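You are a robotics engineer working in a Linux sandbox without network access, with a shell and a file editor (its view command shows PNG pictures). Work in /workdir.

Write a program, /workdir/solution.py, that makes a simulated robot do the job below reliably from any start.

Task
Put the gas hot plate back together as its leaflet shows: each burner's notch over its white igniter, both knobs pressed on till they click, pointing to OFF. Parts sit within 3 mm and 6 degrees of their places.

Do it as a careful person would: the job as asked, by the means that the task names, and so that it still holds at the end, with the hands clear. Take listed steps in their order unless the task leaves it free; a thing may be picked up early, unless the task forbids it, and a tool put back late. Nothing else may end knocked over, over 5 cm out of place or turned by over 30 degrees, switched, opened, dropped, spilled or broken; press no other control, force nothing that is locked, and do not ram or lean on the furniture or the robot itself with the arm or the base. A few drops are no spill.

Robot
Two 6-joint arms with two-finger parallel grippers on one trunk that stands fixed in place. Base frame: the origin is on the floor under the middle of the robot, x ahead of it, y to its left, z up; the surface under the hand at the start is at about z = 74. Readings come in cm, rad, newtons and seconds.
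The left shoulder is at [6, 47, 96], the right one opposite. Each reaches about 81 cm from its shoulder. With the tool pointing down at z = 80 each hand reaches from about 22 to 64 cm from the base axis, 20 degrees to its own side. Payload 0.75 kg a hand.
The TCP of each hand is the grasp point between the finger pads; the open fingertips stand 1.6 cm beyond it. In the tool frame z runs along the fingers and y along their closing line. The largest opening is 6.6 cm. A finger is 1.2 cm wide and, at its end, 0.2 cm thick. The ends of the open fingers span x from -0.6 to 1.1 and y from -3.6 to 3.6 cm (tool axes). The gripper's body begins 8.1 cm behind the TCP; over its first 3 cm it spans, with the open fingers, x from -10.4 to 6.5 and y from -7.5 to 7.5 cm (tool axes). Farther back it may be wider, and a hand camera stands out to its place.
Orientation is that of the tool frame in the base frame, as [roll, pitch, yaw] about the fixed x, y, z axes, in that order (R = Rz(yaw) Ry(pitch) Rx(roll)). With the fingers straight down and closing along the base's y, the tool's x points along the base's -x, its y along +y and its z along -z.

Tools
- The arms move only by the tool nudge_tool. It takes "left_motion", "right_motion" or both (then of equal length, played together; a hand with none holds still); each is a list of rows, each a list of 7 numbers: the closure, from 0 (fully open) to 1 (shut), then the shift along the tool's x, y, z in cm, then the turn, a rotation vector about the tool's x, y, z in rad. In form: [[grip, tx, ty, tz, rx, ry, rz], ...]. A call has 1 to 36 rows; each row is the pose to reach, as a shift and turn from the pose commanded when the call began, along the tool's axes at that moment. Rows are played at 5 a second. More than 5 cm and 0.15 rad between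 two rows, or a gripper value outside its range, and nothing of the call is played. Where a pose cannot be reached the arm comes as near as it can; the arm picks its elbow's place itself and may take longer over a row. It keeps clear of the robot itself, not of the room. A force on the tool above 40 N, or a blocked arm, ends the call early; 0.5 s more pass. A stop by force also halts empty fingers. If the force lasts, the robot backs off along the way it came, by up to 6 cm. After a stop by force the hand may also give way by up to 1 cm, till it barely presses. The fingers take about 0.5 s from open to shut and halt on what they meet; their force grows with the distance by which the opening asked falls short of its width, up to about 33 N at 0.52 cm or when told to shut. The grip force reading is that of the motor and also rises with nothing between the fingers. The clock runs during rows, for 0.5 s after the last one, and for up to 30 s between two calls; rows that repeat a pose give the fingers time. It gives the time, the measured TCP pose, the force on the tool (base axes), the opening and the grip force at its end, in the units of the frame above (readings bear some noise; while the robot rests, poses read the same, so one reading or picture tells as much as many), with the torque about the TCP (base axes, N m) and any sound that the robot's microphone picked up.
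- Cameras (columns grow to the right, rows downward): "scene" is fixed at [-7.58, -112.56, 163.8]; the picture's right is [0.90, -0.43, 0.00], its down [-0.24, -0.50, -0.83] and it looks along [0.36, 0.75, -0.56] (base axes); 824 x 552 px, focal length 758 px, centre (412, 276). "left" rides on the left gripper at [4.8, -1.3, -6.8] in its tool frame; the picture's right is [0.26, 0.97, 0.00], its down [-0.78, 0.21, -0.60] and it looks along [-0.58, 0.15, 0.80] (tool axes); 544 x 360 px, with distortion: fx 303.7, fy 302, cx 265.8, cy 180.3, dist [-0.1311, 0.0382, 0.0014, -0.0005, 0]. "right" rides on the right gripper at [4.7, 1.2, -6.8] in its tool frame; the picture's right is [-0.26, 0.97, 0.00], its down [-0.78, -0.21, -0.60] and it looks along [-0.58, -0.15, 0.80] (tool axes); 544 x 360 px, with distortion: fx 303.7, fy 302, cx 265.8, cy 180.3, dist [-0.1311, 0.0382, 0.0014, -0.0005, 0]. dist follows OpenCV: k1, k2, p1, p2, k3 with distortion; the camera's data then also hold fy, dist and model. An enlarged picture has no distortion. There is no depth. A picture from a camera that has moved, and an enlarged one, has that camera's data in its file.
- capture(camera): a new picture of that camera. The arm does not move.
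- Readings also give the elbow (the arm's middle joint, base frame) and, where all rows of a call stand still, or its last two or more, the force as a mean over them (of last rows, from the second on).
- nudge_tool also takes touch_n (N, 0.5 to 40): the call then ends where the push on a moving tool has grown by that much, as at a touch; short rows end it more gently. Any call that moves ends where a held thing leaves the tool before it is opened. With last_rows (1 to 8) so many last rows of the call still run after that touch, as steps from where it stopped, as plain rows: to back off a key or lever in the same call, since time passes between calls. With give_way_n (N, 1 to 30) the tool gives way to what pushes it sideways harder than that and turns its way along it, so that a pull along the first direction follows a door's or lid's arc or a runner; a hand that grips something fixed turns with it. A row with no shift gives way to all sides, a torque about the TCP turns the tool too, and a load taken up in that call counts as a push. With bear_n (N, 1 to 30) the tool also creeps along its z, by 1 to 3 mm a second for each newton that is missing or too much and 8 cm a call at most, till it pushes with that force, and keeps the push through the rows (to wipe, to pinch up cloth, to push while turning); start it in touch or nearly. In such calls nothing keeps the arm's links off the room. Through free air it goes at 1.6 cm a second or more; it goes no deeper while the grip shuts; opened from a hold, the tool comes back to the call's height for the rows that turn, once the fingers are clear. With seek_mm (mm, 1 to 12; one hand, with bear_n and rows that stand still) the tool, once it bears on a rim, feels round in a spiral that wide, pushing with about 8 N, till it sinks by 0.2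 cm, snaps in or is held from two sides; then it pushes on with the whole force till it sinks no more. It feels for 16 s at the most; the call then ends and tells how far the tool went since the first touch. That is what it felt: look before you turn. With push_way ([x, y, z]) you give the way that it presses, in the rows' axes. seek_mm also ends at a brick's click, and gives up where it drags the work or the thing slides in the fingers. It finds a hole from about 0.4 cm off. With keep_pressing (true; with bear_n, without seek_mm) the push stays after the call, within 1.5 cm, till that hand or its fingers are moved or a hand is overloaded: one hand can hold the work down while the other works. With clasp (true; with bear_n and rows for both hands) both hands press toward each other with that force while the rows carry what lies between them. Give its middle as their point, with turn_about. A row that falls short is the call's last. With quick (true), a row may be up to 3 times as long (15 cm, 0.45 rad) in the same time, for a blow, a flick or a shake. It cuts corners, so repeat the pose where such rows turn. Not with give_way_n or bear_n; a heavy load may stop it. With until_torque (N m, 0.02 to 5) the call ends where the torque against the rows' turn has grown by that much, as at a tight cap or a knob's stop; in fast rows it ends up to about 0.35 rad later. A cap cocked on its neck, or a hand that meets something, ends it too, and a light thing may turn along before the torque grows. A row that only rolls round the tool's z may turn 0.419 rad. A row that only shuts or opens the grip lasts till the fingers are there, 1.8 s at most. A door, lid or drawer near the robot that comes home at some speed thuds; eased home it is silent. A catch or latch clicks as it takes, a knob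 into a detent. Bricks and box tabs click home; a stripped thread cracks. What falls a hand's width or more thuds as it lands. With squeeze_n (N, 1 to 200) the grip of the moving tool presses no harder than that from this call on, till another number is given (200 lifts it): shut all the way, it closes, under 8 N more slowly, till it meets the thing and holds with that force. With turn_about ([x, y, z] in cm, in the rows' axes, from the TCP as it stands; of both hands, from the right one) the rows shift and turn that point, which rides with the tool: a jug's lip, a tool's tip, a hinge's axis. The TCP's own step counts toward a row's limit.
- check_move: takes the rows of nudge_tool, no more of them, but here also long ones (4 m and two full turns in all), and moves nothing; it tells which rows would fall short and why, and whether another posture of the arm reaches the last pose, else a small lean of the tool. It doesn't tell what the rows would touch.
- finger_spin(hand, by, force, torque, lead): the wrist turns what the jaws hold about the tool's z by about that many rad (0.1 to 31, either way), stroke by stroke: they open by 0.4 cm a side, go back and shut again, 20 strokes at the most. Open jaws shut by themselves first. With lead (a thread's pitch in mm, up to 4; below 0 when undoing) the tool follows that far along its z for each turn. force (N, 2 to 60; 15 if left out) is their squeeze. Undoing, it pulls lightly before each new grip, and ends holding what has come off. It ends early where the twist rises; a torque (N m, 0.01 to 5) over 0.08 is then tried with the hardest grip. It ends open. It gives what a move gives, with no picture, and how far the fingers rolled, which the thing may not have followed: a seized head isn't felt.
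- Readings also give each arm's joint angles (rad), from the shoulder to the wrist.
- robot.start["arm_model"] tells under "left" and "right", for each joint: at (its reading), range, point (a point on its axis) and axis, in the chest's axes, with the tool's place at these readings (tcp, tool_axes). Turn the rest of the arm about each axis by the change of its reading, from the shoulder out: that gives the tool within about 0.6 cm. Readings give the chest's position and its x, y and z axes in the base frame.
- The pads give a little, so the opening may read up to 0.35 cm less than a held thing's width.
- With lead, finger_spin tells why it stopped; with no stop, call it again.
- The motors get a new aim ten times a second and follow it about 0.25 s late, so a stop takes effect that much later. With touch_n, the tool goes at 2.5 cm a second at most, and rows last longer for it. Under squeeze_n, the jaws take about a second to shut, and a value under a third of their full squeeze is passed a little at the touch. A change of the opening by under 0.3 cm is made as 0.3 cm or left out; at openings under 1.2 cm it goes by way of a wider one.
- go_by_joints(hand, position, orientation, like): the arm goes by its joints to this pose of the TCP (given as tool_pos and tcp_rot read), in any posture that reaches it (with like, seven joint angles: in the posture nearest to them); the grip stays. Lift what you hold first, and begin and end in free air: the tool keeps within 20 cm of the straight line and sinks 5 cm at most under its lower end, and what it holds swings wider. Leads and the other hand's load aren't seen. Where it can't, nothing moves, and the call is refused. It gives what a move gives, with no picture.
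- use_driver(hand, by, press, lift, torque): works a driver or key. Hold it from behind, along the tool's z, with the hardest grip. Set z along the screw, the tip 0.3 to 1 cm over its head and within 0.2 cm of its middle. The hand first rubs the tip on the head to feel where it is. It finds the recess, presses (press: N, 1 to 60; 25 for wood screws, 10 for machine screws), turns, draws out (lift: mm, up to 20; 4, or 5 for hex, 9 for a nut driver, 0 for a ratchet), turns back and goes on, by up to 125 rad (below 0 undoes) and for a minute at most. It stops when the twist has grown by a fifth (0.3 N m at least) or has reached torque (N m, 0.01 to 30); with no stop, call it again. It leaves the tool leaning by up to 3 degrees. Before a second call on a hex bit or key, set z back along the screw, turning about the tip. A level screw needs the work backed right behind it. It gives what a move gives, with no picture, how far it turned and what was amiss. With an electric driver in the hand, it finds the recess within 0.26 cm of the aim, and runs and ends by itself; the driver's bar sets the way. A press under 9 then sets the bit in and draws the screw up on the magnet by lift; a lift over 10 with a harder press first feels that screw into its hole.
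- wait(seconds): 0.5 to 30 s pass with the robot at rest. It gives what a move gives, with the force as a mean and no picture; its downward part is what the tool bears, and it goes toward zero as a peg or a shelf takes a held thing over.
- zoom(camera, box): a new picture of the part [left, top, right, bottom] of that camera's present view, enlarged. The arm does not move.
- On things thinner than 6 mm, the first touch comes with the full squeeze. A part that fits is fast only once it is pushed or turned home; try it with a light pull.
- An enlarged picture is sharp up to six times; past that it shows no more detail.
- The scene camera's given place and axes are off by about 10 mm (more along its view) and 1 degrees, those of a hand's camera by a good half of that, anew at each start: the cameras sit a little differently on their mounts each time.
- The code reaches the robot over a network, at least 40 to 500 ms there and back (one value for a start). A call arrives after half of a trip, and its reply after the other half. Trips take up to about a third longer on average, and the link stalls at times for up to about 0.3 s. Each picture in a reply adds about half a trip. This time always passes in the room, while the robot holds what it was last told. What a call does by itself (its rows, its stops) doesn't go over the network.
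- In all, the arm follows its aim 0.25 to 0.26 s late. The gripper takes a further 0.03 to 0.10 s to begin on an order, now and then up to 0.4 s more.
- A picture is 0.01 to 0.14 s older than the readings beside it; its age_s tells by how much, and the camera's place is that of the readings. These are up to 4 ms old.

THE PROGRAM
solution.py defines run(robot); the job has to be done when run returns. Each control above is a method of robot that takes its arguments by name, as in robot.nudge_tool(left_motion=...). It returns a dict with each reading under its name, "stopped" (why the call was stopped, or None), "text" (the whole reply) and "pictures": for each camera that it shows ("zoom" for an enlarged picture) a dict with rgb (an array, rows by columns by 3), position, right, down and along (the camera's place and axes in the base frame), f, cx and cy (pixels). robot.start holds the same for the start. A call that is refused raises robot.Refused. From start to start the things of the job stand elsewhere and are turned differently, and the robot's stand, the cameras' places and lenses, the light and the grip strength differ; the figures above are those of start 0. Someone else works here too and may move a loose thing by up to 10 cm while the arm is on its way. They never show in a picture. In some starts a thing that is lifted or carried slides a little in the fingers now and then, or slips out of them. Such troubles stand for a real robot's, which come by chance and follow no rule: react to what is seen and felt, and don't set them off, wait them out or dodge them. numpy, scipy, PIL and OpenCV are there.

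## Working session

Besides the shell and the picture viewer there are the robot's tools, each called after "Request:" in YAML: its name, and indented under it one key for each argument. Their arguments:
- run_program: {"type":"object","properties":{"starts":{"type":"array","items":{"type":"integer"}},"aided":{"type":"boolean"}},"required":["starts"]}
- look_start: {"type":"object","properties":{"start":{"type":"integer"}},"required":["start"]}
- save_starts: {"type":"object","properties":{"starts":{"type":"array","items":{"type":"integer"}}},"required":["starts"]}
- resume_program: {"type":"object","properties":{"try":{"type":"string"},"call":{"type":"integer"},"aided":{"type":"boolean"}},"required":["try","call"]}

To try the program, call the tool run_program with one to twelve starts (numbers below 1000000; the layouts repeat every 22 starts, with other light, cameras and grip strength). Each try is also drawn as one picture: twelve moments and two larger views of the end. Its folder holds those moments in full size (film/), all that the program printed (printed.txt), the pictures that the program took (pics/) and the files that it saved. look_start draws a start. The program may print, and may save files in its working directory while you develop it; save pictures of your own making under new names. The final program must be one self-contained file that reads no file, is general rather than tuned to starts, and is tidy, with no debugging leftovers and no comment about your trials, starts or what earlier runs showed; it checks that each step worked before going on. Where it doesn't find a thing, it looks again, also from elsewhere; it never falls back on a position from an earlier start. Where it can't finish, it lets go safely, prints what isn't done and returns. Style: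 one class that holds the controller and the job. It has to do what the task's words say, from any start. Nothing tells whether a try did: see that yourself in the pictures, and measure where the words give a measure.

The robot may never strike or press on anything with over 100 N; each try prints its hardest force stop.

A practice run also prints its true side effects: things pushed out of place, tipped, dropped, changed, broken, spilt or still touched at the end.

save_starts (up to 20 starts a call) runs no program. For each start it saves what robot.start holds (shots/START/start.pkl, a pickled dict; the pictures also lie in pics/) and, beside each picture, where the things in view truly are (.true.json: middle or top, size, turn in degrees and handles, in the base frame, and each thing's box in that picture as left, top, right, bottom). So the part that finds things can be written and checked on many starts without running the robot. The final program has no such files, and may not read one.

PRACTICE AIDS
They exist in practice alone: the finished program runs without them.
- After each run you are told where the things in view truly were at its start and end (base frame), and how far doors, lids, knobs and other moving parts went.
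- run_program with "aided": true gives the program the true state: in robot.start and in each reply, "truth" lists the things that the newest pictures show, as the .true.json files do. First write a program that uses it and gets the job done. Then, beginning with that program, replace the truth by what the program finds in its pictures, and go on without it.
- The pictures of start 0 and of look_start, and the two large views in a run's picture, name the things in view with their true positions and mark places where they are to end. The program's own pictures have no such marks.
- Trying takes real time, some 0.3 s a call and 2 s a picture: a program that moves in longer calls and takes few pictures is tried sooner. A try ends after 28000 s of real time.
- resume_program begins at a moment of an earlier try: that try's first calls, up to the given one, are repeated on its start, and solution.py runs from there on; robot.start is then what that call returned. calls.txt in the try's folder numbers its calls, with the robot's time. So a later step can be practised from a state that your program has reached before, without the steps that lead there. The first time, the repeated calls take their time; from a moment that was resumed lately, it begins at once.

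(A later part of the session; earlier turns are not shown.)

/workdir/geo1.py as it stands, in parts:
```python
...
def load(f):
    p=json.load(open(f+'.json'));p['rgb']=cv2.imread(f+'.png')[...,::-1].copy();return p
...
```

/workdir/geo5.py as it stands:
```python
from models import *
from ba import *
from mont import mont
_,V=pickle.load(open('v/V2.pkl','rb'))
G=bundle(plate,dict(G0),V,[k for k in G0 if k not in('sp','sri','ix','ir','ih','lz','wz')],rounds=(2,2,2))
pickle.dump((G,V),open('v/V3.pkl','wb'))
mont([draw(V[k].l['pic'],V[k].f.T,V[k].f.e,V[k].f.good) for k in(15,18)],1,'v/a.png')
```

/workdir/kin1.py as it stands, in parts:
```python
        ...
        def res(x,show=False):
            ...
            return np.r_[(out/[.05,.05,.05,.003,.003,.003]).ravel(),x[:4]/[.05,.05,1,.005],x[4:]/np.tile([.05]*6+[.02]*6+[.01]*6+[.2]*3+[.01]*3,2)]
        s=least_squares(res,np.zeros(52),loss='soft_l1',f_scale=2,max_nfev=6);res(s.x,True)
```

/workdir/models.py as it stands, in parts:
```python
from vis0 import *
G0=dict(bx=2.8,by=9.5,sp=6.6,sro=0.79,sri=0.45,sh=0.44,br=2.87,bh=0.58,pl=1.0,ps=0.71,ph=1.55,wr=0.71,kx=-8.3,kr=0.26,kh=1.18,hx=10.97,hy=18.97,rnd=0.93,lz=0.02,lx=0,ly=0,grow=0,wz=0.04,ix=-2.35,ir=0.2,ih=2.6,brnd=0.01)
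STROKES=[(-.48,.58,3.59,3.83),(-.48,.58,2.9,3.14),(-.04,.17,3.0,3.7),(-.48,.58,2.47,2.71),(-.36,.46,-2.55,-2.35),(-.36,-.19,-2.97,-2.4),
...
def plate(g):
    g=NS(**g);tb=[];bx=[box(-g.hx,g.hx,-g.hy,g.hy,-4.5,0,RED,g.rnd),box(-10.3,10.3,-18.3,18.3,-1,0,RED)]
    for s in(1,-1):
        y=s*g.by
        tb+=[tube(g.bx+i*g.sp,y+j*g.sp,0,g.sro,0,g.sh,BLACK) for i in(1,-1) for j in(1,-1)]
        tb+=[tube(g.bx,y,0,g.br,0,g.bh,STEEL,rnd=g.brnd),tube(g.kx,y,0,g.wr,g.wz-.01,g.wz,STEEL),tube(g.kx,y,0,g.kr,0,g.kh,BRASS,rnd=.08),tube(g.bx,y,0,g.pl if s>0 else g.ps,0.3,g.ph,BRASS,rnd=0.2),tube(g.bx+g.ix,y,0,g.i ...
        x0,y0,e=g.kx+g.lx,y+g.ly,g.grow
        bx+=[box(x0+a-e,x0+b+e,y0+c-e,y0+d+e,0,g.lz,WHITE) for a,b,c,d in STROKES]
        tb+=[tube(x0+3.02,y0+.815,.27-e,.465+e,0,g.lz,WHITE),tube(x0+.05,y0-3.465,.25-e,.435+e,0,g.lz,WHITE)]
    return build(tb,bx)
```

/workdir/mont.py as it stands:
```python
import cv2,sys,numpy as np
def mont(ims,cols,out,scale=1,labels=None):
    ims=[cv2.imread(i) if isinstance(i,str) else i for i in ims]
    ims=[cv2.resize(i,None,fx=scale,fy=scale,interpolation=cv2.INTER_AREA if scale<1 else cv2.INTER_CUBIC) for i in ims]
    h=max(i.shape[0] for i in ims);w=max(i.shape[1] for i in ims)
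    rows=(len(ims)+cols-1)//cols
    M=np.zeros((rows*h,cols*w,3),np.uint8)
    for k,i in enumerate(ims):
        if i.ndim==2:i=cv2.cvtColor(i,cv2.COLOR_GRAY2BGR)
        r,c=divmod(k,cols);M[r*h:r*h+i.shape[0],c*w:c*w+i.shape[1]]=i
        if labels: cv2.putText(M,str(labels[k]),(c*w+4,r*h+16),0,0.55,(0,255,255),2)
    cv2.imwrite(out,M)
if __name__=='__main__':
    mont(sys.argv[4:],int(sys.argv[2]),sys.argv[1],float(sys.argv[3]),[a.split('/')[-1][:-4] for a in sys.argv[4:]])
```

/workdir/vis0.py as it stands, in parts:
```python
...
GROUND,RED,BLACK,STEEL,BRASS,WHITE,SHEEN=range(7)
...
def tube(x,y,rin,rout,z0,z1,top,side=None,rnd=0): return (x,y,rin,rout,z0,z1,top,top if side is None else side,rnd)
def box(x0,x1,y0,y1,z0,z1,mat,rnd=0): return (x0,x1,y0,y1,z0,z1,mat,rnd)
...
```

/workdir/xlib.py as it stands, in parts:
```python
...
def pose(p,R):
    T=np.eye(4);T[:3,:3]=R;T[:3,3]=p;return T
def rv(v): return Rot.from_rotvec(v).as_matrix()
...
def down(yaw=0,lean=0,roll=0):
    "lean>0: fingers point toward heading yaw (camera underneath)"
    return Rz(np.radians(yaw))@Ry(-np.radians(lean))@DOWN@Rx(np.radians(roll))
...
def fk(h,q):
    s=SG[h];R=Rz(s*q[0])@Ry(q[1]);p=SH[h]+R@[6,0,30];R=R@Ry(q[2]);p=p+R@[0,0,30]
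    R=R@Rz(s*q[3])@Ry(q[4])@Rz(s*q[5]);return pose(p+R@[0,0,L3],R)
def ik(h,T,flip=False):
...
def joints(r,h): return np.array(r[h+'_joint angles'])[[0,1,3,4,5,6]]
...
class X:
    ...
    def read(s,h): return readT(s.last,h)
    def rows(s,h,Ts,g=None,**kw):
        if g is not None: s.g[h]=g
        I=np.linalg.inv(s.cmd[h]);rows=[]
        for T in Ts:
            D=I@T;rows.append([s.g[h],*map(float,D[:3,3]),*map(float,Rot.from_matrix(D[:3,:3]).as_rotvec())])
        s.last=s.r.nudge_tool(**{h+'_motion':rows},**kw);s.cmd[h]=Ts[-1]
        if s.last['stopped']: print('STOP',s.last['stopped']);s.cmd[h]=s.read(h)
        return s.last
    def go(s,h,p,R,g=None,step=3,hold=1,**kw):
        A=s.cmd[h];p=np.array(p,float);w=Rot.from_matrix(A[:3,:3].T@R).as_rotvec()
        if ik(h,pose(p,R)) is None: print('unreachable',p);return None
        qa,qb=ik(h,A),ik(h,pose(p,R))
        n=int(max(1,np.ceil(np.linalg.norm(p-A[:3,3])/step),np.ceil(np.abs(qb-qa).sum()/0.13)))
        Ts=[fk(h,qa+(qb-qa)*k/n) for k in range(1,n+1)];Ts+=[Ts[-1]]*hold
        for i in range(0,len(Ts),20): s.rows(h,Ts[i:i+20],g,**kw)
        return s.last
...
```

View /workdir/v/a.png

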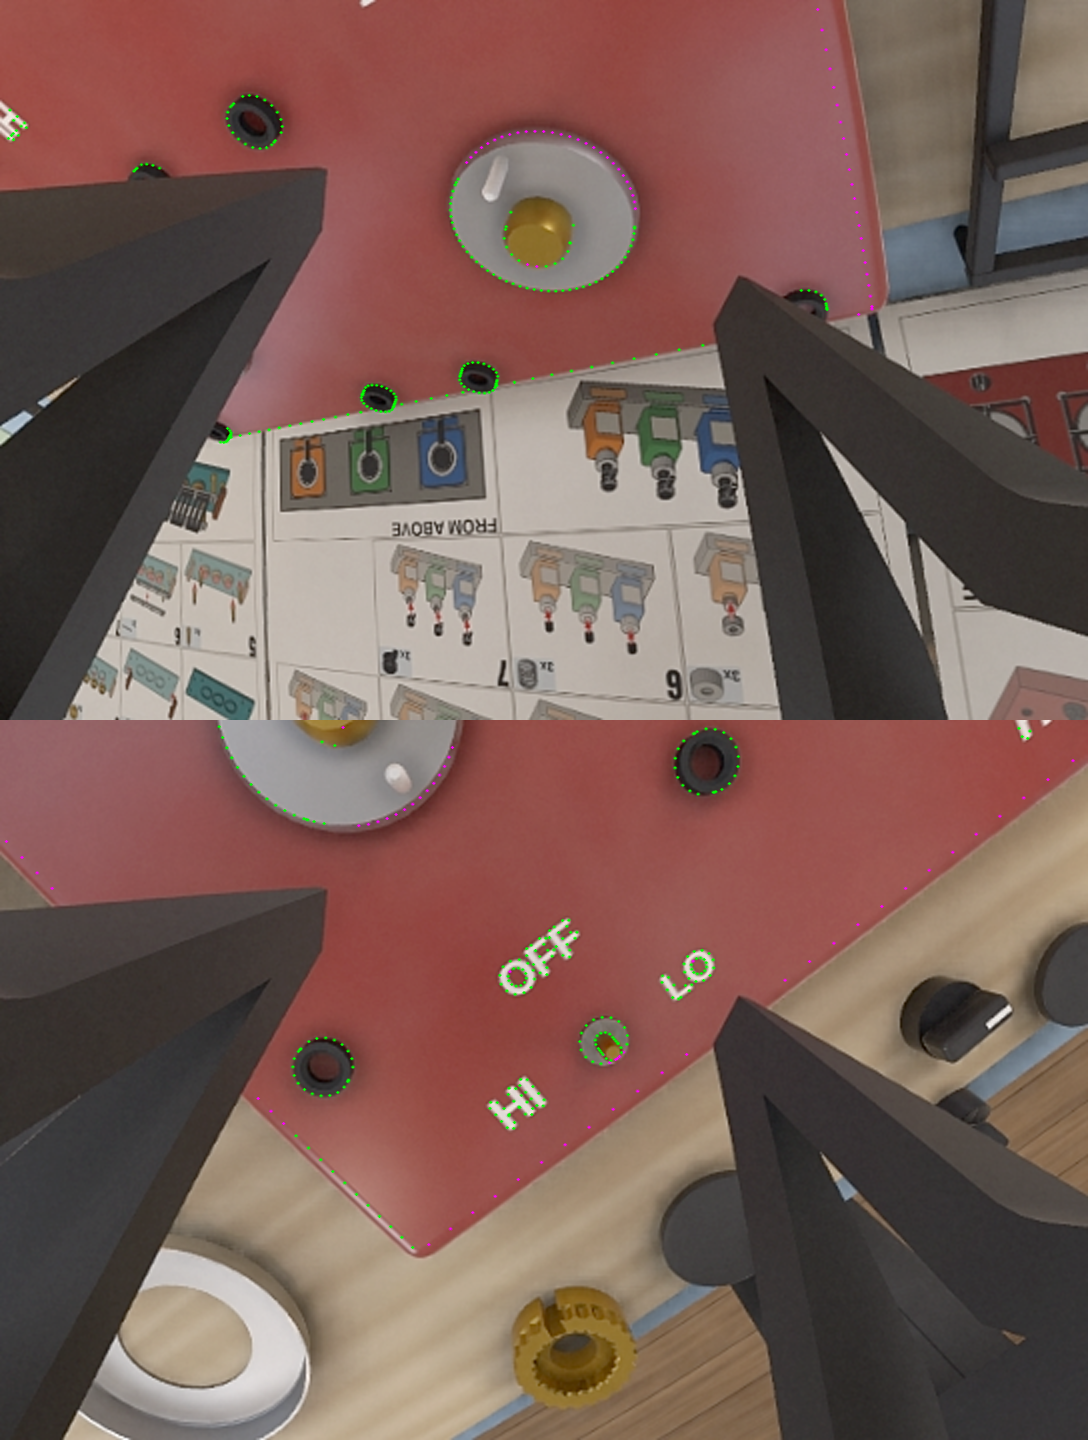

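```bash
cd /workdir; python - <<'E'
s=open('models.py').read()
s=s.replace(",box(-10.3,10.3,-18.3,18.3,-1,0,RED)","").replace("tube(g.bx,y,0,g.br,0,g.bh,STEEL,rnd=g.brnd)","tube(g.bx,y,0,g.br,0.29,g.bh,STEEL),tube(g.bx,y,0,g.br2,0,g.bh2,STEEL)").replace("brnd=0.01","br2=2.97,bh2=0.25").replace("grow=0,","grow=0.015,")
open('models.py','w').write(s)
s=open('kin1.py').read()
s=s.replace("s=least_squares(res,np.zeros(52),loss='soft_l1',f_scale=2,max_nfev=6);res(s.x,True)","""x=np.zeros(52)
        for it in range(3):
            r0=res(x)
            if it<2: J=np.array([(res(x+1e-5*e)-r0)/1e-5 for e in np.eye(52)]).T
            w=1/(1+(r0/3)**2) if it else 1+0*r0
            x=x-np.linalg.solve((J.T*w)@J,(J.T*w)@r0)
        res(x,True)""")
open('kin1.py','w').write(s)
E
python geo5.py; python kin1.py
```

```text
192 med score 0.90 {'bx': 2.801, 'by': 9.499, 'sro': 0.79, 'sh': 0.443, 'br': 2.862, 'bh': 0.589, 'pl': 1.0, 'ps': 0.71, 'ph': 1.552, 'wr': 0.707, 'kx': -8.301, 'kr': 0.26, 'kh': 1.195, 'hx': 10.965, 'hy': 18.971, 'rnd': 0.917, 'lx': 0.001, 'ly': -0.001, 'grow': 0.018, 'br2': 2.962, 'bh2': 0.141}
192 med score 0.88 {'bx': 2.8, 'by': 9.498, 'sro': 0.789, 'sh': 0.447, 'br': 2.862, 'bh': 0.591, 'pl': 1.0, 'ps': 0.71, 'ph': 1.554, 'wr': 0.705, 'kx': -8.303, 'kr': 0.26, 'kh': 1.204, 'hx': 10.963, 'hy': 18.971, 'rnd': 0.912, 'lx': 0.001, 'ly': -0.001, 'grow': 0.019, 'br2': 2.951, 'bh2': 0.042}
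192 med score 0.91 {'bx': 2.802, 'by': 9.498, 'sro': 0.789, 'sh': 0.446, 'br': 2.863, 'bh': 0.589, 'pl': 1.0, 'ps': 0.71, 'ph': 1.553, 'wr': 0.703, 'kx': -8.301, 'kr': 0.26, 'kh': 1.208, 'hx': 10.961, 'hy': 18.97, 'rnd': 0.908, 'lx': 0.002, 'ly': -0.001, 'grow': 0.019, 'br2': 2.937, 'bh2': -0.056}
sd {'bx': 0.002, 'by': 0.001, 'sro': 0.001, 'sh': 0.003, 'br': 0.002, 'bh': 0.004, 'pl': 0.002, 'ps': 0.003, 'ph': 0.006, 'wr': 0.002, 'kx': 0.003, 'kr': 0.001, 'kh': 0.006, 'hx': 0.004, 'hy': 0.004, 'rnd': 0.009, 'lx': 0.002, 'ly': 0.001, 'grow': 0.001, 'br2': 0.002, 'bh2': 0.009}
mode 0
0 rms mm [0.37 0.34 0.25] deg [0.09 0.11 0.07] W [-0.31  0.    0.61  0.  ]
4 rms mm [0.55 0.46 0.56] deg [0.12 0.12 0.1 ] W [ 0.41 -0.3   0.51  0.  ]
5 rms mm [0.32 0.35 0.31] deg [0.1  0.09 0.07] W [ 0.06  0.07  0.58 -0.  ]
mode 1
0 rms mm [0.27 0.26 0.23] deg [0.1  0.11 0.07] W [-0.26 -0.01  0.53  0.  ]
     [-0.95 -0.08  0.57  2.34  1.25  0.59  0.   -0.   -0.15 -0.91 -0.43  0.16  0.    0.    0.    0.    0.    0.  ] [0. 0. 0.] [0. 0. 0.]
     [-0.53  0.03  1.23  0.98  1.3   0.73  0.   -0.01 -0.31 -0.81 -0.52 -0.03  0.    0.    0.    0.    0.    0.  ] [0. 0. 0.] [0. 0. 0.]
4 rms mm [0.51 0.42 0.53] deg [0.12 0.11 0.08] W [ 0.48 -0.31  0.4   0.  ]
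     [-0.27  0.4  -0.49  1.51 -1.38 -0.82  0.   -0.01  0.03 -0.71 -0.58  0.05  0.    0.    0.    0.    0.    0.  ] [0. 0. 0.] [0. 0. 0.]
     [ 0.02  0.46 -0.66 -1.28 -0.74 -1.71  0.   -0.02  0.17 -0.7  -0.57 -0.41  0.    0.    0.    0.    0.    0.  ] [0. 0. 0.] [0. 0. 0.]
5 rms mm [0.3  0.29 0.3 ] deg [0.11 0.09 0.06] W [ 0.04  0.09  0.57 -0.  ]
     [-1.06 -0.52 -0.04  2.53  0.23  1.63  0.    0.03  0.03 -0.45 -0.79 -0.07  0.    0.    0.    0.    0.    0.  ] [0. 0. 0.] [0. 0. 0.]
     [-0.25  0.04 -0.16  0.93  0.16 -0.28  0.    0.   -0.02 -0.57 -0.78 -0.02  0.    0.    0.    0.    0.    0.  ] [0. 0. 0.] [0. 0. 0.]
mode 2
0 rms mm [0.28 0.26 0.23] deg [0.09 0.11 0.07] W [-0.26 -0.    0.54  0.  ]
4 rms mm [0.51 0.42 0.52] deg [0.11 0.11 0.08] W [ 0.48 -0.31  0.4   0.  ]
5 rms mm [0.29 0.26 0.29] deg [0.11 0.1  0.05] W [ 0.04  0.08  0.58 -0.  ]
mode 3
0 rms mm [0.24 0.22 0.22] deg [0.08 0.1  0.06] W [-0.24 -0.03  0.44  0.  ]
     [-0.97 -0.13  0.06  2.37  1.19  0.56  0.   -0.   -0.02 -0.44  0.05  0.13 -0.   -0.01 -0.   -0.    0.01  0.01] [-0.07  0.02  0.13] [ 0.03 -0.02 -0.02]
     [-0.56  0.03  0.6   0.99  1.22  0.67  0.   -0.01 -0.14 -0.48 -0.16 -0.02 -0.01 -0.    0.02 -0.03  0.03 -0.03] [-0.06 -0.01  0.07] [0.02 0.02 0.03]
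4 rms mm [0.47 0.38 0.49] deg [0.1  0.1  0.07] W [ 0.53 -0.32  0.29  0.  ]
     [-0.3   0.31 -0.63  1.53 -1.41 -0.77  0.   -0.01  0.06 -0.12 -0.06  0.06 -0.    0.01  0.01 -0.01  0.01  0.01] [-0.07 -0.01  0.2 ] [-0.   -0.04  0.03]
     [-0.05  0.63 -0.26 -1.24 -0.83 -1.75  0.   -0.03  0.07 -0.59 -0.22 -0.37  0.01  0.01 -0.01 -0.02  0.07 -0.01] [ 0.   -0.01  0.06] [ 0.05 -0.1  -0.07]
5 rms mm [0.31 0.27 0.28] deg [0.08 0.08 0.05] W [ 0.04  0.09  0.54 -0.  ]
     [-1.07 -0.53 -0.25  2.59  0.16  1.58  0.    0.02  0.09 -0.12 -0.19 -0.01  0.02 -0.    0.01 -0.    0.01 -0.02] [-0.05 -0.    0.04] [ 0.02 -0.15 -0.06]
     [-0.27  0.03  0.19  0.99  0.09 -0.33  0.    0.   -0.1  -0.4  -0.41 -0.03  0.02  0.    0.    0.03 -0.01  0.04] [-0.03 -0.01  0.03] [ 0.03 -0.11 -0.01]
mode 4
0 rms mm [0.3  0.37 0.37] deg [0.08 0.1  0.06] W [-0.25 -0.03  0.49  0.  ]
4 rms mm [0.56 0.45 0.63] deg [0.1  0.1  0.07] W [ 0.52 -0.32  0.33  0.  ]
5 rms mm [0.4  0.36 0.39] deg [0.08 0.09 0.06] W [ 0.03  0.1   0.56 -0.  ]
```

```bash
cd /workdir; cat xlib.py > solution.py; cat >> solution.py <<'E'
def run(robot):
    np.set_printoptions(precision=2,suppress=True,linewidth=170)
    x=X(robot);h='left'
    x.go('right',[30,-45,108],down())
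    x.go(h,[52,4,95],down(-35,25))
    q0=ik(h,x.cmd[h]);D=[]
    def step(q,hold=1,tag=''):
        x.rows(h,[fk(h,q)]*hold);D.append((tag,q,ik(h,x.read(h)),joints(x.last,h),x.last['left_ft_force'],x.last['left_torque'],x.last['time']))
    amp=np.radians([.7,2.2,1.5,1.5,1.5,1.5])
    for k in list(range(0,9))+list(range(7,-9,-1))+list(range(-7,9)):
        step(q0+amp*k/8*np.array([1,1,-1,1,1,1]),tag='tri')
    for k in range(4):
        x.last=robot.wait(seconds=3);D.append(('wait',D[-1][1],ik(h,x.read(h)),joints(x.last,h),x.last['left_ft_force'],x.last['left_torque'],x.last['time']))
    for sg in (1,-1,1):
        step(q0+sg*amp*np.array([1,1,-1,1,1,1]),3,'pre')
        x.rows(h,[fk(h,q0+amp*np.array([1,1,-1,1,1,1])*a*(-1)**i) for i,a in enumerate(np.linspace(1,0,14)) for _ in range(2)]);step(q0,1,'degauss')
    pickle.dump((q0,D),open('D.pkl','wb'))
E
```

```text
(no output)
```

Request:
run_program:
  starts: [0,5]

```text
start 0: the program ran to its end; ended at 80 s after 57 calls; force stops 0; side effects: none; picture: runs/007_start0/film.png
truly, at the start (base frame, cm): gas hot plate middle [56.4, -4.9, 79.1], turned -89.0 degrees; drip pan middle [45.3, 27.5, 75.9], turned 78.0 degrees; large burner middle [34.0, 13.7, 76.2], turned 78.0 degrees; large burner cap middle [34.8, 4.9, 75.8], turned 161.0 degrees; burner grate middle [62.5, 24.9, 76.7], turned 180.0 degrees; drip pan middle [40.7, -43.3, 75.9], turned 106.0 degrees; small burner middle [36.3, -28.5, 76.2], turned -135.0 degrees; small burner cap middle [34.7, -14.4, 75.8], turned 96.0 degrees; burner grate middle [58.4, -38.5, 77.3], turned 89.0 degrees; burner knob middle [37.1, -7.9, 76.5], turned -175.0 degrees; burner knob middle [31.3, -6.6, 76.0], turned 134.0 degrees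; hot plate board middle [50.1, -5.0, 74.6], turned -89.0 degrees
truly, at the end (base frame, cm): gas hot plate middle [56.4, -4.9, 79.1], turned -89.0 degrees; drip pan middle [45.3, 27.5, 75.9], turned 78.0 degrees; large burner middle [34.0, 13.7, 76.2], turned 78.0 degrees; large burner cap middle [34.8, 4.9, 75.8], turned 161.0 degrees; burner grate middle [62.5, 24.9, 76.7], turned 180.0 degrees; drip pan middle [40.7, -43.3, 75.9], turned 106.0 degrees; small burner middle [36.3, -28.5, 76.2], turned -135.0 degrees; small burner cap middle [34.7, -14.4, 75.8], turned 96.0 degrees; burner grate middle [58.4, -38.5, 77.3], turned 89.0 degrees; burner knob middle [37.1, -7.9, 76.5], turned -175.0 degrees; burner knob middle [31.3, -6.6, 76.0], turned 134.0 degrees; hot plate board middle [50.1, -5.0, 74.6], turned -89.0 degrees; soap dispenser leaflet middle [81.9, -7.0, 87.3], turned -90.0 degrees; hot plate leaflet middle [81.9, 35.5, 87.3], turned -90.0 degrees

start 5: the program ran to its end; ended at 84 s after 57 calls; force stops 0; side effects: none; picture: runs/007_start5/film.png
truly, at the start (base frame, cm): gas hot plate middle [52.6, 1.1, 79.1], turned -89.0 degrees; drip pan middle [32.3, 36.9, 75.9], turned 123.0 degrees; large burner middle [34.5, 18.9, 76.2], turned -14.0 degrees; large burner cap middle [34.2, 10.9, 75.8], turned -89.0 degrees; burner grate middle [55.3, 34.8, 77.3], turned -116.0 degrees; drip pan middle [32.8, -33.9, 75.9], turned -121.0 degrees; small burner middle [31.5, -18.1, 76.2], turned 59.0 degrees; small burner cap middle [31.3, -10.3, 75.8], turned -16.0 degrees; burner grate middle [55.9, -39.2, 76.7], turned 15.0 degrees; burner knob middle [33.2, 3.8, 76.5], turned 7.0 degrees; burner knob middle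 [34.3, -3.5, 76.5], turned -19.0 degrees; hot plate board middle [46.3, 1.1, 74.6], turned -89.0 degrees
truly, at the end (base frame, cm): gas hot plate middle [52.6, 1.1, 79.1], turned -89.0 degrees; drip pan middle [32.3, 36.9, 75.9], turned 123.0 degrees; large burner middle [34.5, 18.9, 76.2], turned -14.0 degrees; large burner cap middle [34.2, 10.9, 75.8], turned -89.0 degrees; burner grate middle [55.3, 34.8, 77.3], turned -116.0 degrees; drip pan middle [32.8, -33.9, 75.9], turned -121.0 degrees; small burner middle [31.5, -18.1, 76.2], turned 59.0 degrees; small burner cap middle [31.3, -10.3, 75.8], turned -16.0 degrees; burner grate middle [55.9, -39.2, 76.7], turned 15.0 degrees; burner knob middle [33.2, 3.8, 76.5], turned 7.0 degrees; burner knob middle [34.3, -3.5, 76.5], turned -19.0 degrees; hot plate board middle [46.3, 1.1, 74.6], turned -89.0 degrees; soap dispenser leaflet middle [76.9, -2.0, 87.3], turned -90.0 degrees
```

```bash
cd /workdir; python - <<E
import pickle,numpy as np
np.set_printoptions(precision=2,suppress=True,linewidth=170,formatter={'float':lambda x:'%5.2f'%x})
for r in (0,5):
  q0,D=pickle.load(open(f'runs/007_start{r}/D.pkl','rb'));print(q0)
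  for k,(t,qc,q,qj,F,M,tt) in enumerate(D):
    if r==0 or k%3==0 or t!='tri': print(t[:3],'%5.2f'%np.degrees(qc-q0)[1],np.degrees(q-q0),'e',np.degrees(qc-q),np.round(F).astype(int))
E
```

```text
[ 0.77  0.74  0.87 -0.08  1.11  0.18]
tri  0.00 [ 0.09 -0.74  1.06  0.48 -0.09  0.27] e [-0.09  0.74 -1.06 -0.48  0.09 -0.27] [-15  15  -2]
tri  0.28 [ 0.08  0.13 -0.31  0.57  0.51  0.24] e [ 0.01  0.14  0.13 -0.38 -0.33 -0.05] [-21  19  -5]
tri  0.55 [ 0.08  0.15 -0.32  0.56  0.50  0.25] e [ 0.09  0.40 -0.06 -0.19 -0.12  0.13] [-8  9 -1]
tri  0.82 [ 0.15  0.87 -1.04  0.77  0.99  0.22] e [ 0.12 -0.05  0.48 -0.20 -0.43  0.34] [-19  20  -6]
tri  1.10 [ 0.17  0.84 -0.98  1.20  0.83  0.26] e [ 0.18  0.26  0.23 -0.45 -0.08  0.49] [ 7 -7  7]
tri  1.37 [ 0.30  0.89 -0.87  1.27  0.87  0.84] e [ 0.14  0.49 -0.07 -0.33  0.07  0.10] [-9  9  0]
tri  1.65 [ 0.37  1.27 -0.98  1.32  1.00  0.91] e [ 0.15  0.38 -0.15 -0.19  0.13  0.21] [-17  17  -4]
tri  1.93 [ 0.48  1.67 -1.47  1.51  1.58  0.93] e [ 0.14  0.25  0.16 -0.20 -0.26  0.38] [-21  20  -6]
tri  2.20 [ 0.53  1.90 -1.51  1.93  1.70  1.25] e [ 0.17  0.30  0.01 -0.43 -0.20  0.25] [-20  21  -5]
tri  1.93 [ 0.56  1.94 -1.67  1.82  1.60  1.41] e [ 0.05 -0.01  0.36 -0.51 -0.29 -0.10] [ 3 -1  4]
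tri  1.65 [ 0.57  1.92 -1.59  1.64  1.48  1.03] e [-0.05 -0.27  0.47 -0.52 -0.35  0.10] [10 -9  5]
tri  1.37 [ 0.35  2.06 -1.47  1.64  1.34  0.67] e [ 0.09 -0.69  0.53 -0.71 -0.40  0.26] [ 12 -12   5]
tri  1.10 [ 0.33  1.98 -0.99  1.64  0.95  0.67] e [ 0.02 -0.88  0.24 -0.89 -0.20  0.08] [ 10 -11   3]
tri  0.82 [ 0.31  1.97 -0.95  1.00  0.92  0.67] e [-0.05 -1.14  0.39 -0.44 -0.36 -0.11] [ 12 -11   2]
tri  0.55 [ 0.30  1.90 -0.84  1.00  0.88  0.67] e [-0.13 -1.35  0.47 -0.63 -0.51 -0.29] [-5  5 -6]
tri  0.28 [ 0.09  2.04 -1.00  0.93  0.86  0.02] e [ 0.00 -1.77  0.82 -0.74 -0.67  0.17] [ 20 -21   3]
tri  0.00 [ 0.10  1.96 -0.76  0.55  0.65 -0.01] e [-0.10 -1.96  0.76 -0.55 -0.65  0.01] [ 21 -21   3]
tri -0.28 [-0.01  1.85 -0.56  0.09  0.27 -0.05] e [-0.08 -2.13  0.74 -0.28 -0.46 -0.13] [ 18 -18   1]
tri -0.55 [-0.07  1.83 -0.58  0.08  0.38 -0.00] e [-0.11 -2.38  0.95 -0.45 -0.76 -0.37] [ 8 -8 -4]
tri -0.82 [-0.36  1.32 -0.25  0.21  0.02 -0.81] e [ 0.09 -2.14  0.81 -0.77 -0.58  0.24] [ 18 -17   1]
tri -1.10 [-0.36  0.89  0.29 -0.36 -0.41 -0.70] e [ 0.01 -1.99  0.46 -0.39 -0.34 -0.05] [ 22 -22   3]
tri -1.37 [-0.41  0.86  0.27 -0.33 -0.38 -0.76] e [-0.03 -2.24  0.66 -0.61 -0.56 -0.18] [ 2 -2 -7]
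tri -1.65 [-0.49  0.56  0.45 -0.41 -0.48 -1.17] e [-0.04 -2.21  0.68 -0.72 -0.64  0.04] [ 17 -18   1]
tri -1.93 [-0.50  0.09  0.68 -0.96 -0.74 -1.14] e [-0.11 -2.02  0.63 -0.35 -0.57 -0.17] [ 23 -22   3]
tri -2.20 [-0.60 -0.09  0.86 -0.99 -0.85 -1.11] e [-0.10 -2.11  0.64 -0.51 -0.65 -0.39] [ 16 -16  -1]
tri -1.93 [-0.62 -0.09  0.84 -0.98 -0.83 -1.13] e [ 0.00 -1.83  0.47 -0.33 -0.48 -0.18] [ 19 -17   2]
tri -1.65 [-0.63 -0.08  0.88 -0.89 -0.79 -1.18] e [ 0.10 -1.57  0.24 -0.23 -0.33  0.05] [ 4 -4 -4]
tri -1.37 [-0.60 -0.09  0.91 -0.41 -0.88 -1.22] e [ 0.17 -1.29  0.02 -0.53 -0.06  0.28] [ 17 -16   2]
tri -1.10 [-0.56 -0.07  0.33 -0.21 -0.34 -1.22] e [ 0.21 -1.03  0.42 -0.54 -0.41  0.47] [-12  11  -7]
tri -0.82 [-0.48 -0.17  0.49 -0.20 -0.51 -1.14] e [ 0.22 -0.65  0.07 -0.36 -0.05  0.58] [ 12 -12   4]
tri -0.55 [-0.32 -0.15  0.44 -0.14 -0.36 -0.51] e [ 0.15 -0.40 -0.06 -0.23 -0.01  0.13] [-9 10 -4]
tri -0.28 [-0.26 -0.19  0.55  0.09 -0.47 -0.45] e [ 0.18 -0.08 -0.37 -0.28  0.28  0.26] [0 2 1]
tri  0.00 [-0.23 -0.15  0.27  0.54 -0.07 -0.43] e [ 0.23  0.15 -0.27 -0.54  0.07  0.43] [-17  17  -6]
tri  0.28 [-0.01 -0.14  0.25  0.45  0.02 -0.19] e [ 0.10  0.42 -0.43 -0.26  0.17  0.38] [-13  14  -4]
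tri  0.55 [-0.02  0.13 -0.09  0.91  0.40  0.22] e [ 0.20  0.42 -0.28 -0.54 -0.03  0.16] [-18  17  -5]
tri  0.82 [ 0.06  0.33 -0.23  0.95  0.46  0.17] e [ 0.21  0.50 -0.33 -0.39  0.10  0.39] [-14  14  -3]
tri  1.10 [ 0.24  1.03 -0.99  0.96  1.09  0.40] e [ 0.11  0.07  0.24 -0.21 -0.34  0.35] [-19  19  -6]
tri  1.37 [ 0.30  0.98 -0.89  1.20  0.93  0.93] e [ 0.13  0.40 -0.05 -0.27  0.01  0.01] [ 1 -2  5]
tri  1.65 [ 0.44  1.41 -1.21  1.33  1.26  0.97] e [ 0.08  0.24  0.09 -0.20 -0.14  0.15] [-20  20  -5]
tri  1.93 [ 0.51  1.67 -1.48  1.93  1.50  1.05] e [ 0.10  0.25  0.17 -0.62 -0.18  0.26] [-16  17  -4]
tri  2.20 [ 0.52  1.82 -1.53  1.95  1.51  1.06] e [ 0.18  0.38  0.03 -0.45 -0.01  0.44] [-14  15  -2]
wai  2.20 [ 0.55  1.91 -1.68  1.94  1.57  1.09] e [ 0.15  0.29  0.18 -0.44 -0.07  0.41] [-11  11  -1]
wai  2.20 [ 0.53  1.89 -1.55  2.07  1.44  1.02] e [ 0.17  0.31  0.05 -0.57  0.06  0.48] [-8 10  0]
wai  2.20 [ 0.59  1.90 -1.36  1.93  1.33  1.15] e [ 0.11  0.30 -0.14 -0.43  0.17  0.35] [ 6 -4  5]
wai  2.20 [ 0.59  1.95 -1.31  1.95  1.33  1.15] e [ 0.11  0.25 -0.19 -0.45  0.17  0.35] [ 2 -2  4]
pre  2.20 [ 0.59  1.93 -1.24  1.95  1.27  1.14] e [ 0.11  0.27 -0.26 -0.45  0.23  0.36] [ 2 -1  4]
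deg  0.00 [-0.06  0.69  0.08  0.50  0.04 -0.16] e [ 0.06 -0.69 -0.08 -0.50 -0.04  0.16] [ 6 -5  2]
pre -2.20 [-0.50  0.03  0.60 -0.99 -0.83 -1.02] e [-0.20 -2.23  0.90 -0.51 -0.67 -0.48] [ 20 -20   2]
deg  0.00 [-0.04  0.74  0.07  0.69 -0.09 -0.28] e [ 0.04 -0.74 -0.07 -0.69  0.09  0.28] [ 5 -3  0]
pre  2.20 [ 0.53  1.75 -1.15  1.89  1.20  1.21] e [ 0.17  0.45 -0.35 -0.39  0.30  0.29] [-16  17  -3]
deg  0.00 [ 0.03  1.38 -0.36  0.40  0.44  0.10] e [-0.03 -1.38  0.36 -0.40 -0.44 -0.10] [-6  5 -6]
[ 0.77  0.74  0.87 -0.08  1.11  0.18]
tri  0.00 [ 0.04 -0.38  0.44  0.35  0.36  0.16] e [-0.04  0.38 -0.44 -0.35 -0.36 -0.16] [-16  14  -2]
tri  0.82 [ 0.13  0.57 -0.55  0.78  0.74  0.16] e [ 0.13  0.26 -0.01 -0.22 -0.18  0.40] [-20  19  -5]
tri  1.65 [ 0.52  1.61 -1.43  0.93  1.48  1.10] e [ 0.01  0.04  0.31  0.19 -0.35  0.02] [-14  14  -2]
tri  1.93 [ 0.63  1.96 -1.66  1.46  1.77  1.21] e [-0.02 -0.04  0.34 -0.15 -0.45  0.10] [-7  7 -1]
tri  1.10 [ 0.35  2.03 -1.70  1.20  1.39  1.01] e [-0.00 -0.93  0.95 -0.45 -0.64 -0.26] [ 7 -8  3]
tri  0.28 [ 0.07  2.00 -0.68  0.64  0.51  0.31] e [ 0.01 -1.72  0.49 -0.45 -0.32 -0.12] [ 10 -12  -2]
tri -0.55 [-0.15  1.68 -0.37 -0.15  0.12 -0.18] e [-0.03 -2.23  0.74 -0.23 -0.49 -0.20] [ 22 -23   2]
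tri -1.37 [-0.41  0.86  0.29 -0.50 -0.49 -0.78] e [-0.03 -2.24  0.65 -0.44 -0.45 -0.16] [ 18 -18   1]
tri -2.20 [-0.68  0.11  0.83 -1.09 -1.02 -1.48] e [-0.02 -2.31  0.67 -0.41 -0.48 -0.02] [ 12 -12  -3]
tri -1.37 [-0.66  0.07  1.03 -0.80 -0.99 -1.49] e [ 0.23 -1.44 -0.09 -0.14  0.05  0.55] [-2  3 -5]
tri -0.55 [-0.27  0.01  0.49 -0.33 -0.38 -0.62] e [ 0.10 -0.56 -0.12 -0.05  0.01  0.25] [-12  12  -5]
tri  0.28 [ 0.08  0.07 -0.09  0.33  0.39  0.30] e [ 0.01  0.21 -0.10 -0.15 -0.20 -0.12] [-19  18  -4]
tri  1.10 [ 0.22  0.88 -0.82  0.96  0.90  0.32] e [ 0.13  0.22  0.07 -0.21 -0.15  0.43] [-19  19  -4]
tri  1.93 [ 0.52  1.63 -1.15  1.39  1.20  1.20] e [ 0.09  0.30 -0.16 -0.07  0.11  0.12] [-16  16  -3]
wai  2.20 [ 0.56  2.48 -2.44  1.66  2.29  1.11] e [ 0.14 -0.28  0.94 -0.16 -0.79  0.39] [ 1 -1  4]
wai  2.20 [ 0.61  2.50 -2.24  1.63  2.07  1.19] e [ 0.09 -0.30  0.74 -0.13 -0.57  0.31] [-1  1  2]
wai  2.20 [ 0.61  2.62 -2.41  1.66  2.24  1.17] e [ 0.09 -0.42  0.91 -0.16 -0.74  0.33] [-1  1  2]
wai  2.20 [ 0.61  2.65 -2.33  1.65  2.13  1.18] e [ 0.09 -0.45  0.83 -0.15 -0.63  0.32] [-2  2  2]
pre  2.20 [ 0.61  2.65 -2.32  1.65  2.11  1.19] e [ 0.09 -0.45  0.82 -0.15 -0.61  0.31] [-1  1  2]
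deg  0.00 [ 0.11  1.17 -0.30 -0.12  0.39  0.33] e [-0.11 -1.17  0.30  0.12 -0.39 -0.33] [-4  4 -4]
pre -2.20 [-0.52 -0.22  1.10 -1.25 -1.11 -1.26] e [-0.18 -1.98  0.40 -0.25 -0.39 -0.24] [ 22 -22   2]
deg  0.00 [-0.07  1.14 -0.59  0.33  0.29 -0.27] e [ 0.07 -1.14  0.59 -0.33 -0.29  0.27] [ 14 -14   3]
pre  2.20 [ 0.66  1.95 -1.71  1.31  1.92  1.35] e [ 0.04  0.25  0.21  0.19 -0.42  0.15] [-18  18  -4]
deg  0.00 [-0.09  1.02 -0.64  0.39  0.68 -0.32] e [ 0.09 -1.02  0.64 -0.39 -0.68  0.32] [-8  8 -5]
```

```bash
cd /workdir; python - <<E
import pickle,numpy as np
from xlib import *
np.set_printoptions(precision=2,suppress=True,linewidth=170,formatter={'float':lambda x:'%5.2f'%x})
for r in (0,5):
  q0,D=pickle.load(open(f'runs/007_start{r}/D.pkl','rb'));print(q0)
  for k,(t,qc,q,qj,F,M,tt) in enumerate(D):
    if r==0 or t!='tri': print(t[:3],'%5.2f'%np.degrees(qc-q0)[1],np.degrees(qj-q0),'e',np.degrees(qc-qj),'mm',10*(fk('left',q)-fk('left',qj))[:3,3])
E
```

```text
[ 0.77  0.74  0.87 -0.08  1.11  0.18]
tri  0.00 [ 0.09 -0.59  0.83  0.49  0.08  0.18] e [-0.09  0.59 -0.83 -0.49 -0.08 -0.18] mm [-0.16  0.15  0.36]
tri  0.28 [ 0.09  0.21 -0.26  0.61  0.42  0.18] e [-0.00  0.07  0.07 -0.42 -0.24  0.01] mm [ 0.14  0.27  1.10]
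tri  0.55 [ 0.09  0.32 -0.37  0.61  0.48  0.18] e [ 0.09  0.23 -0.00 -0.23 -0.11  0.20] mm [ 0.01  0.29  1.48]
tri  0.82 [ 0.20  1.01 -1.18  0.78  1.11  0.18] e [ 0.06 -0.19  0.61 -0.21 -0.55  0.38] mm [ 0.44  0.51  0.82]
tri  1.10 [ 0.20  1.01 -1.18  1.18  0.88  0.18] e [ 0.15  0.09  0.43 -0.43 -0.13  0.57] mm [-0.08  0.53  0.68]
tri  1.37 [ 0.26  1.07 -1.18  1.29  1.00  0.75] e [ 0.18  0.31  0.24 -0.36 -0.06  0.19] mm [-0.63  0.17  0.09]
tri  1.65 [ 0.38  1.41 -1.18  1.41  1.11  0.75] e [ 0.15  0.24  0.05 -0.28  0.01  0.37] mm [ 0.02  0.40  0.44]
tri  1.93 [ 0.49  1.81 -1.52  1.47  1.57  0.87] e [ 0.12  0.11  0.21 -0.15 -0.26  0.45] mm [-0.08  0.10  1.22]
tri  2.20 [ 0.61  2.10 -1.75  1.87  1.80  1.27] e [ 0.09  0.10  0.25 -0.37 -0.30  0.23] mm [ 0.13  0.74  0.72]
tri  1.93 [ 0.61  2.10 -1.92  1.87  1.80  1.27] e [ 0.01 -0.17  0.61 -0.55 -0.49  0.05] mm [ 0.31  0.55  0.39]
tri  1.65 [ 0.61  2.10 -1.92  1.69  1.68  0.98] e [-0.08 -0.45  0.80 -0.57 -0.56  0.15] mm [ 0.07  0.63  0.11]
tri  1.37 [ 0.38  2.21 -1.52  1.69  1.28  0.58] e [ 0.06 -0.84  0.58 -0.76 -0.34  0.36] mm [ 0.13  0.55  1.27]
tri  1.10 [ 0.38  2.10 -1.18  1.58  1.00  0.58] e [-0.03 -1.00  0.43 -0.83 -0.25  0.17] mm [-0.05  0.55  0.17]
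tri  0.82 [ 0.26  2.10 -1.18  1.01  1.00  0.58] e [ 0.00 -1.27  0.61 -0.44 -0.43 -0.02] mm [-0.69 -0.04  0.07]
tri  0.55 [ 0.26  2.10 -1.18  1.01  1.11  0.58] e [-0.09 -1.55  0.80 -0.63 -0.74 -0.20] mm [-0.54 -0.10  0.33]
tri  0.28 [ 0.09  2.10 -1.06  1.01  0.82  0.01] e [-0.00 -1.82  0.87 -0.82 -0.64  0.18] mm [ 0.01  0.41  0.20]
tri  0.00 [ 0.09  2.10 -0.95  0.61  0.71  0.01] e [-0.09 -2.10  0.95 -0.61 -0.71 -0.01] mm [-0.25  0.30  0.42]
tri -0.28 [-0.02  1.98 -0.83  0.09  0.42 -0.11] e [-0.06 -2.26  1.02 -0.28 -0.61 -0.08] mm [-0.43  0.16 -0.19]
tri -0.55 [-0.14  1.98 -0.83  0.20  0.42 -0.11] e [-0.04 -2.53  1.21 -0.58 -0.80 -0.27] mm [-0.74  0.19  0.14]
tri -0.82 [-0.31  1.47 -0.43  0.26  0.08 -0.91] e [ 0.05 -2.29  0.99 -0.82 -0.64  0.35] mm [ 0.17  0.72  0.55]
tri -1.10 [-0.43  1.01  0.14 -0.20 -0.38 -0.91] e [ 0.08 -2.11  0.61 -0.55 -0.37  0.16] mm [-0.39  0.07  0.46]
tri -1.37 [-0.43  1.01  0.14 -0.20 -0.38 -0.91] e [-0.01 -2.39  0.79 -0.74 -0.56 -0.03] mm [-0.09  0.47  0.76]
tri -1.65 [-0.54  0.78  0.14 -0.43 -0.32 -1.20] e [ 0.02 -2.43  0.98 -0.70 -0.80  0.07] mm [-0.77 -0.14  0.57]
tri -1.93 [-0.54  0.21  0.54 -0.94 -0.72 -1.20] e [-0.07 -2.13  0.77 -0.37 -0.59 -0.12] mm [-0.49 -0.00  0.43]
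tri -2.20 [-0.60  0.09  0.66 -0.94 -0.72 -1.20] e [-0.10 -2.29  0.84 -0.56 -0.78 -0.30] mm [-0.06  0.28  0.93]
tri -1.93 [-0.60  0.09  0.66 -0.94 -0.72 -1.20] e [-0.01 -2.02  0.65 -0.37 -0.59 -0.12] mm [ 0.04  0.38  1.03]
tri -1.65 [-0.60  0.09  0.77 -0.94 -0.78 -1.20] e [ 0.07 -1.74  0.35 -0.18 -0.34  0.07] mm [-0.10  0.34  1.12]
tri -1.37 [-0.60 -0.02  0.77 -0.43 -0.78 -1.20] e [ 0.16 -1.35  0.16 -0.51 -0.16  0.26] mm [-0.11  0.11 -0.10]
tri -1.10 [-0.54 -0.02  0.26 -0.20 -0.32 -1.20] e [ 0.19 -1.08  0.49 -0.55 -0.43  0.45] mm [ 0.05  0.34  0.07]
tri -0.82 [-0.54 -0.02  0.26 -0.20 -0.32 -1.14] e [ 0.28 -0.80  0.31 -0.37 -0.24  0.58] mm [-0.55 -0.36  0.37]
tri -0.55 [-0.31 -0.02  0.26 -0.20 -0.21 -0.51] e [ 0.14 -0.53  0.12 -0.18 -0.17  0.13] mm [-0.09  0.04  0.44]
tri -0.28 [-0.20 -0.02  0.26  0.09 -0.21 -0.40] e [ 0.11 -0.25 -0.07 -0.28  0.02  0.21] mm [ 0.38  0.60  0.31]
tri  0.00 [-0.20 -0.02  0.03  0.49  0.02 -0.40] e [ 0.20  0.02 -0.03 -0.49 -0.02  0.40] mm [-0.19  0.50 -0.10]
tri  0.28 [-0.02 -0.02  0.03  0.49  0.08 -0.34] e [ 0.11  0.30 -0.22 -0.30  0.11  0.53] mm [-0.38  0.35 -0.02]
tri  0.55 [-0.02  0.32 -0.37  0.89  0.48  0.18] e [ 0.20  0.23 -0.00 -0.52 -0.11  0.20] mm [-0.53  0.42  0.34]
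tri  0.82 [ 0.09  0.38 -0.37  0.89  0.48  0.18] e [ 0.17  0.45 -0.19 -0.33  0.08  0.38] mm [-0.16  0.42 -0.34]
tri  1.10 [ 0.20  1.18 -1.18  1.01  1.11  0.29] e [ 0.15 -0.08  0.43 -0.26 -0.36  0.46] mm [-0.52  0.19  0.46]
tri  1.37 [ 0.26  1.18 -1.18  1.18  1.11  0.87] e [ 0.18  0.19  0.24 -0.24 -0.17  0.07] mm [-0.61 -0.17  0.59]
tri  1.65 [ 0.49  1.58 -1.52  1.41  1.40  0.87] e [ 0.03  0.07  0.39 -0.28 -0.27  0.26] mm [ 0.15  0.93  0.06]
tri  1.93 [ 0.49  1.81 -1.52  1.87  1.51  0.98] e [ 0.12  0.11  0.21 -0.55 -0.20  0.33] mm [-0.32 -0.27  1.30]
tri  2.20 [ 0.49  1.87 -1.52  1.98  1.51  0.98] e [ 0.21  0.33  0.02 -0.48 -0.01  0.52] mm [-0.15 -0.23  0.64]
wai  2.20 [ 0.61  1.98 -1.63  1.98  1.51  0.98] e [ 0.09  0.22  0.13 -0.48 -0.01  0.52] mm [ 0.49  0.51  1.05]
wai  2.20 [ 0.61  1.98 -1.75  1.98  1.51  0.98] e [ 0.09  0.22  0.25 -0.48 -0.01  0.52] mm [ 0.11  0.69 -0.21]
wai  2.20 [ 0.61  2.10 -1.63  1.98  1.51  0.98] e [ 0.09  0.10  0.13 -0.48 -0.01  0.52] mm [ 0.02  0.38  0.71]
wai  2.20 [ 0.61  2.10 -1.52  1.98  1.40  0.98] e [ 0.09  0.10  0.02 -0.48  0.10  0.52] mm [-0.16  0.47  0.31]
pre  2.20 [ 0.61  2.10 -1.52  1.98  1.40  0.98] e [ 0.09  0.10  0.02 -0.48  0.10  0.52] mm [-0.16  0.57  0.11]
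deg  0.00 [-0.14  0.90 -0.14  0.49  0.08 -0.22] e [ 0.14 -0.90  0.14 -0.49 -0.08  0.22] mm [-0.99 -0.23  0.80]
pre -2.20 [-0.54  0.21  0.37 -0.94 -0.72 -1.14] e [-0.16 -2.41  1.13 -0.56 -0.78 -0.36] mm [-0.51  0.00  0.58]
deg  0.00 [-0.02  1.01 -0.26  0.66  0.08 -0.34] e [ 0.02 -1.01  0.26 -0.66 -0.08  0.34] mm [-0.30  0.42  1.04]
pre  2.20 [ 0.49  1.87 -1.35  1.87  1.17  1.15] e [ 0.21  0.33 -0.15 -0.37  0.33  0.35] mm [-0.85  0.19 -0.10]
deg  0.00 [-0.02  1.47 -0.37  0.38  0.42  0.01] e [ 0.02 -1.47  0.37 -0.38 -0.42 -0.01] mm [-0.53 -0.46  0.83]
[ 0.77  0.74  0.87 -0.08  1.11  0.18]
wai  2.20 [ 0.61  2.67 -2.66  1.58  2.37  1.15] e [ 0.09 -0.47  1.16 -0.08 -0.87  0.35] mm [-0.08  0.50  0.72]
wai  2.20 [ 0.61  2.67 -2.66  1.58  2.31  1.15] e [ 0.09 -0.47  1.16 -0.08 -0.81  0.35] mm [-0.61  0.23 -0.55]
wai  2.20 [ 0.61  2.79 -2.55  1.58  2.31  1.15] e [ 0.09 -0.59  1.05 -0.08 -0.81  0.35] mm [-0.29 -0.08  1.06]
wai  2.20 [ 0.61  2.79 -2.55  1.58  2.31  1.15] e [ 0.09 -0.59  1.05 -0.08 -0.81  0.35] mm [-0.29 -0.18  0.36]
pre  2.20 [ 0.61  2.79 -2.55  1.58  2.31  1.15] e [ 0.09 -0.59  1.05 -0.08 -0.81  0.35] mm [-0.29 -0.18  0.26]
deg  0.00 [ 0.09  1.30 -0.43 -0.02  0.48  0.18] e [-0.09 -1.30  0.43  0.02 -0.48 -0.18] mm [-0.01  0.12  0.65]
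pre -2.20 [-0.54 -0.02  0.83 -1.11 -1.01 -1.43] e [-0.16 -2.18  0.67 -0.39 -0.49 -0.07] mm [-0.22  0.54  0.56]
deg  0.00 [-0.14  1.41 -0.95  0.26  0.48 -0.34] e [ 0.14 -1.41  0.95 -0.26 -0.48  0.34] mm [-1.04 -0.37  0.86]
pre  2.20 [ 0.66  2.21 -1.92  1.41  2.08  1.27] e [ 0.04 -0.01  0.42  0.09 -0.58  0.23] mm [ 0.19  0.28  1.76]
deg  0.00 [-0.14  1.18 -0.83  0.38  0.82 -0.34] e [ 0.14 -1.18  0.83 -0.38 -0.82  0.34] mm [-0.50 -0.33  0.71]
```

```bash
cd /workdir; cat xlib.py > solution.py; cat >> solution.py <<'E'
def run(robot):
    np.set_printoptions(precision=1,suppress=True,linewidth=170,formatter={'float':lambda x:'%5.1f'%x})
    x=X(robot);h='left'
    x.go('right',[30,-45,108],down())
    def err(G):
        T=x.read(h);return np.r_[(T-G)[:3,3],Rot.from_matrix(T[:3,:3]@G[:3,:3].T).as_rotvec()]
    def show(e): return '%s %s'%(10*e[:3],np.degrees(e[3:]))
    for p,R in (([38,10,90],down(-20,0)),([52,4,92],down(-35,25)),([58,4,92],down(120,-33))):
        G=pose(p,R);x.go(h,np.array(p)+[0,0,3],R);q0=ik(h,G);print('pose',p,q0*10)
        dq=ik(h,pose(np.array(p)-[0,0,1.5],R))-q0;print('dq',np.degrees(dq))
        for mode in (0,1,2):
            C=G.copy()
            for it in range(5):
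                q=ik(h,C)
                if mode==2 and it>0: x.rows(h,[C])
                else:
                    sg=np.where(np.abs(dq)>1e-3,np.sign(dq),1)
                    pre=q-sg*np.radians([0.9,4,2.2,1.6,1.8,1.6])
                    n=(3,8,3)[mode]
                    x.rows(h,[fk(h,pre)]*2+[fk(h,pre+(q-pre)*k/n) for k in range(1,n+1)])
                e=err(G);print(mode,it,show(e),x.last['left_ft_force'])
                if it<4: C=pose(C[:3,3]-e[:3],rv(-e[3:])@C[:3,:3])
            for k in range(1,4):
                x.rows(h,[pose(C[:3,3]-[0,0,.5*k-.25*j],C[:3,:3]) for j in(1,0)]);print('   down',show(err(pose(np.array(p)-[0,0,.5*k],R))))
            x.last=robot.wait(seconds=2);print('   wait',show(err(pose(np.array(p)-[0,0,.5*k],R))))
            x.rows(h,[x.cmd[h]]*3);print('   hold',show(err(pose(np.array(p)-[0,0,.5*k],R))))
E
```

```text
(no output)
```

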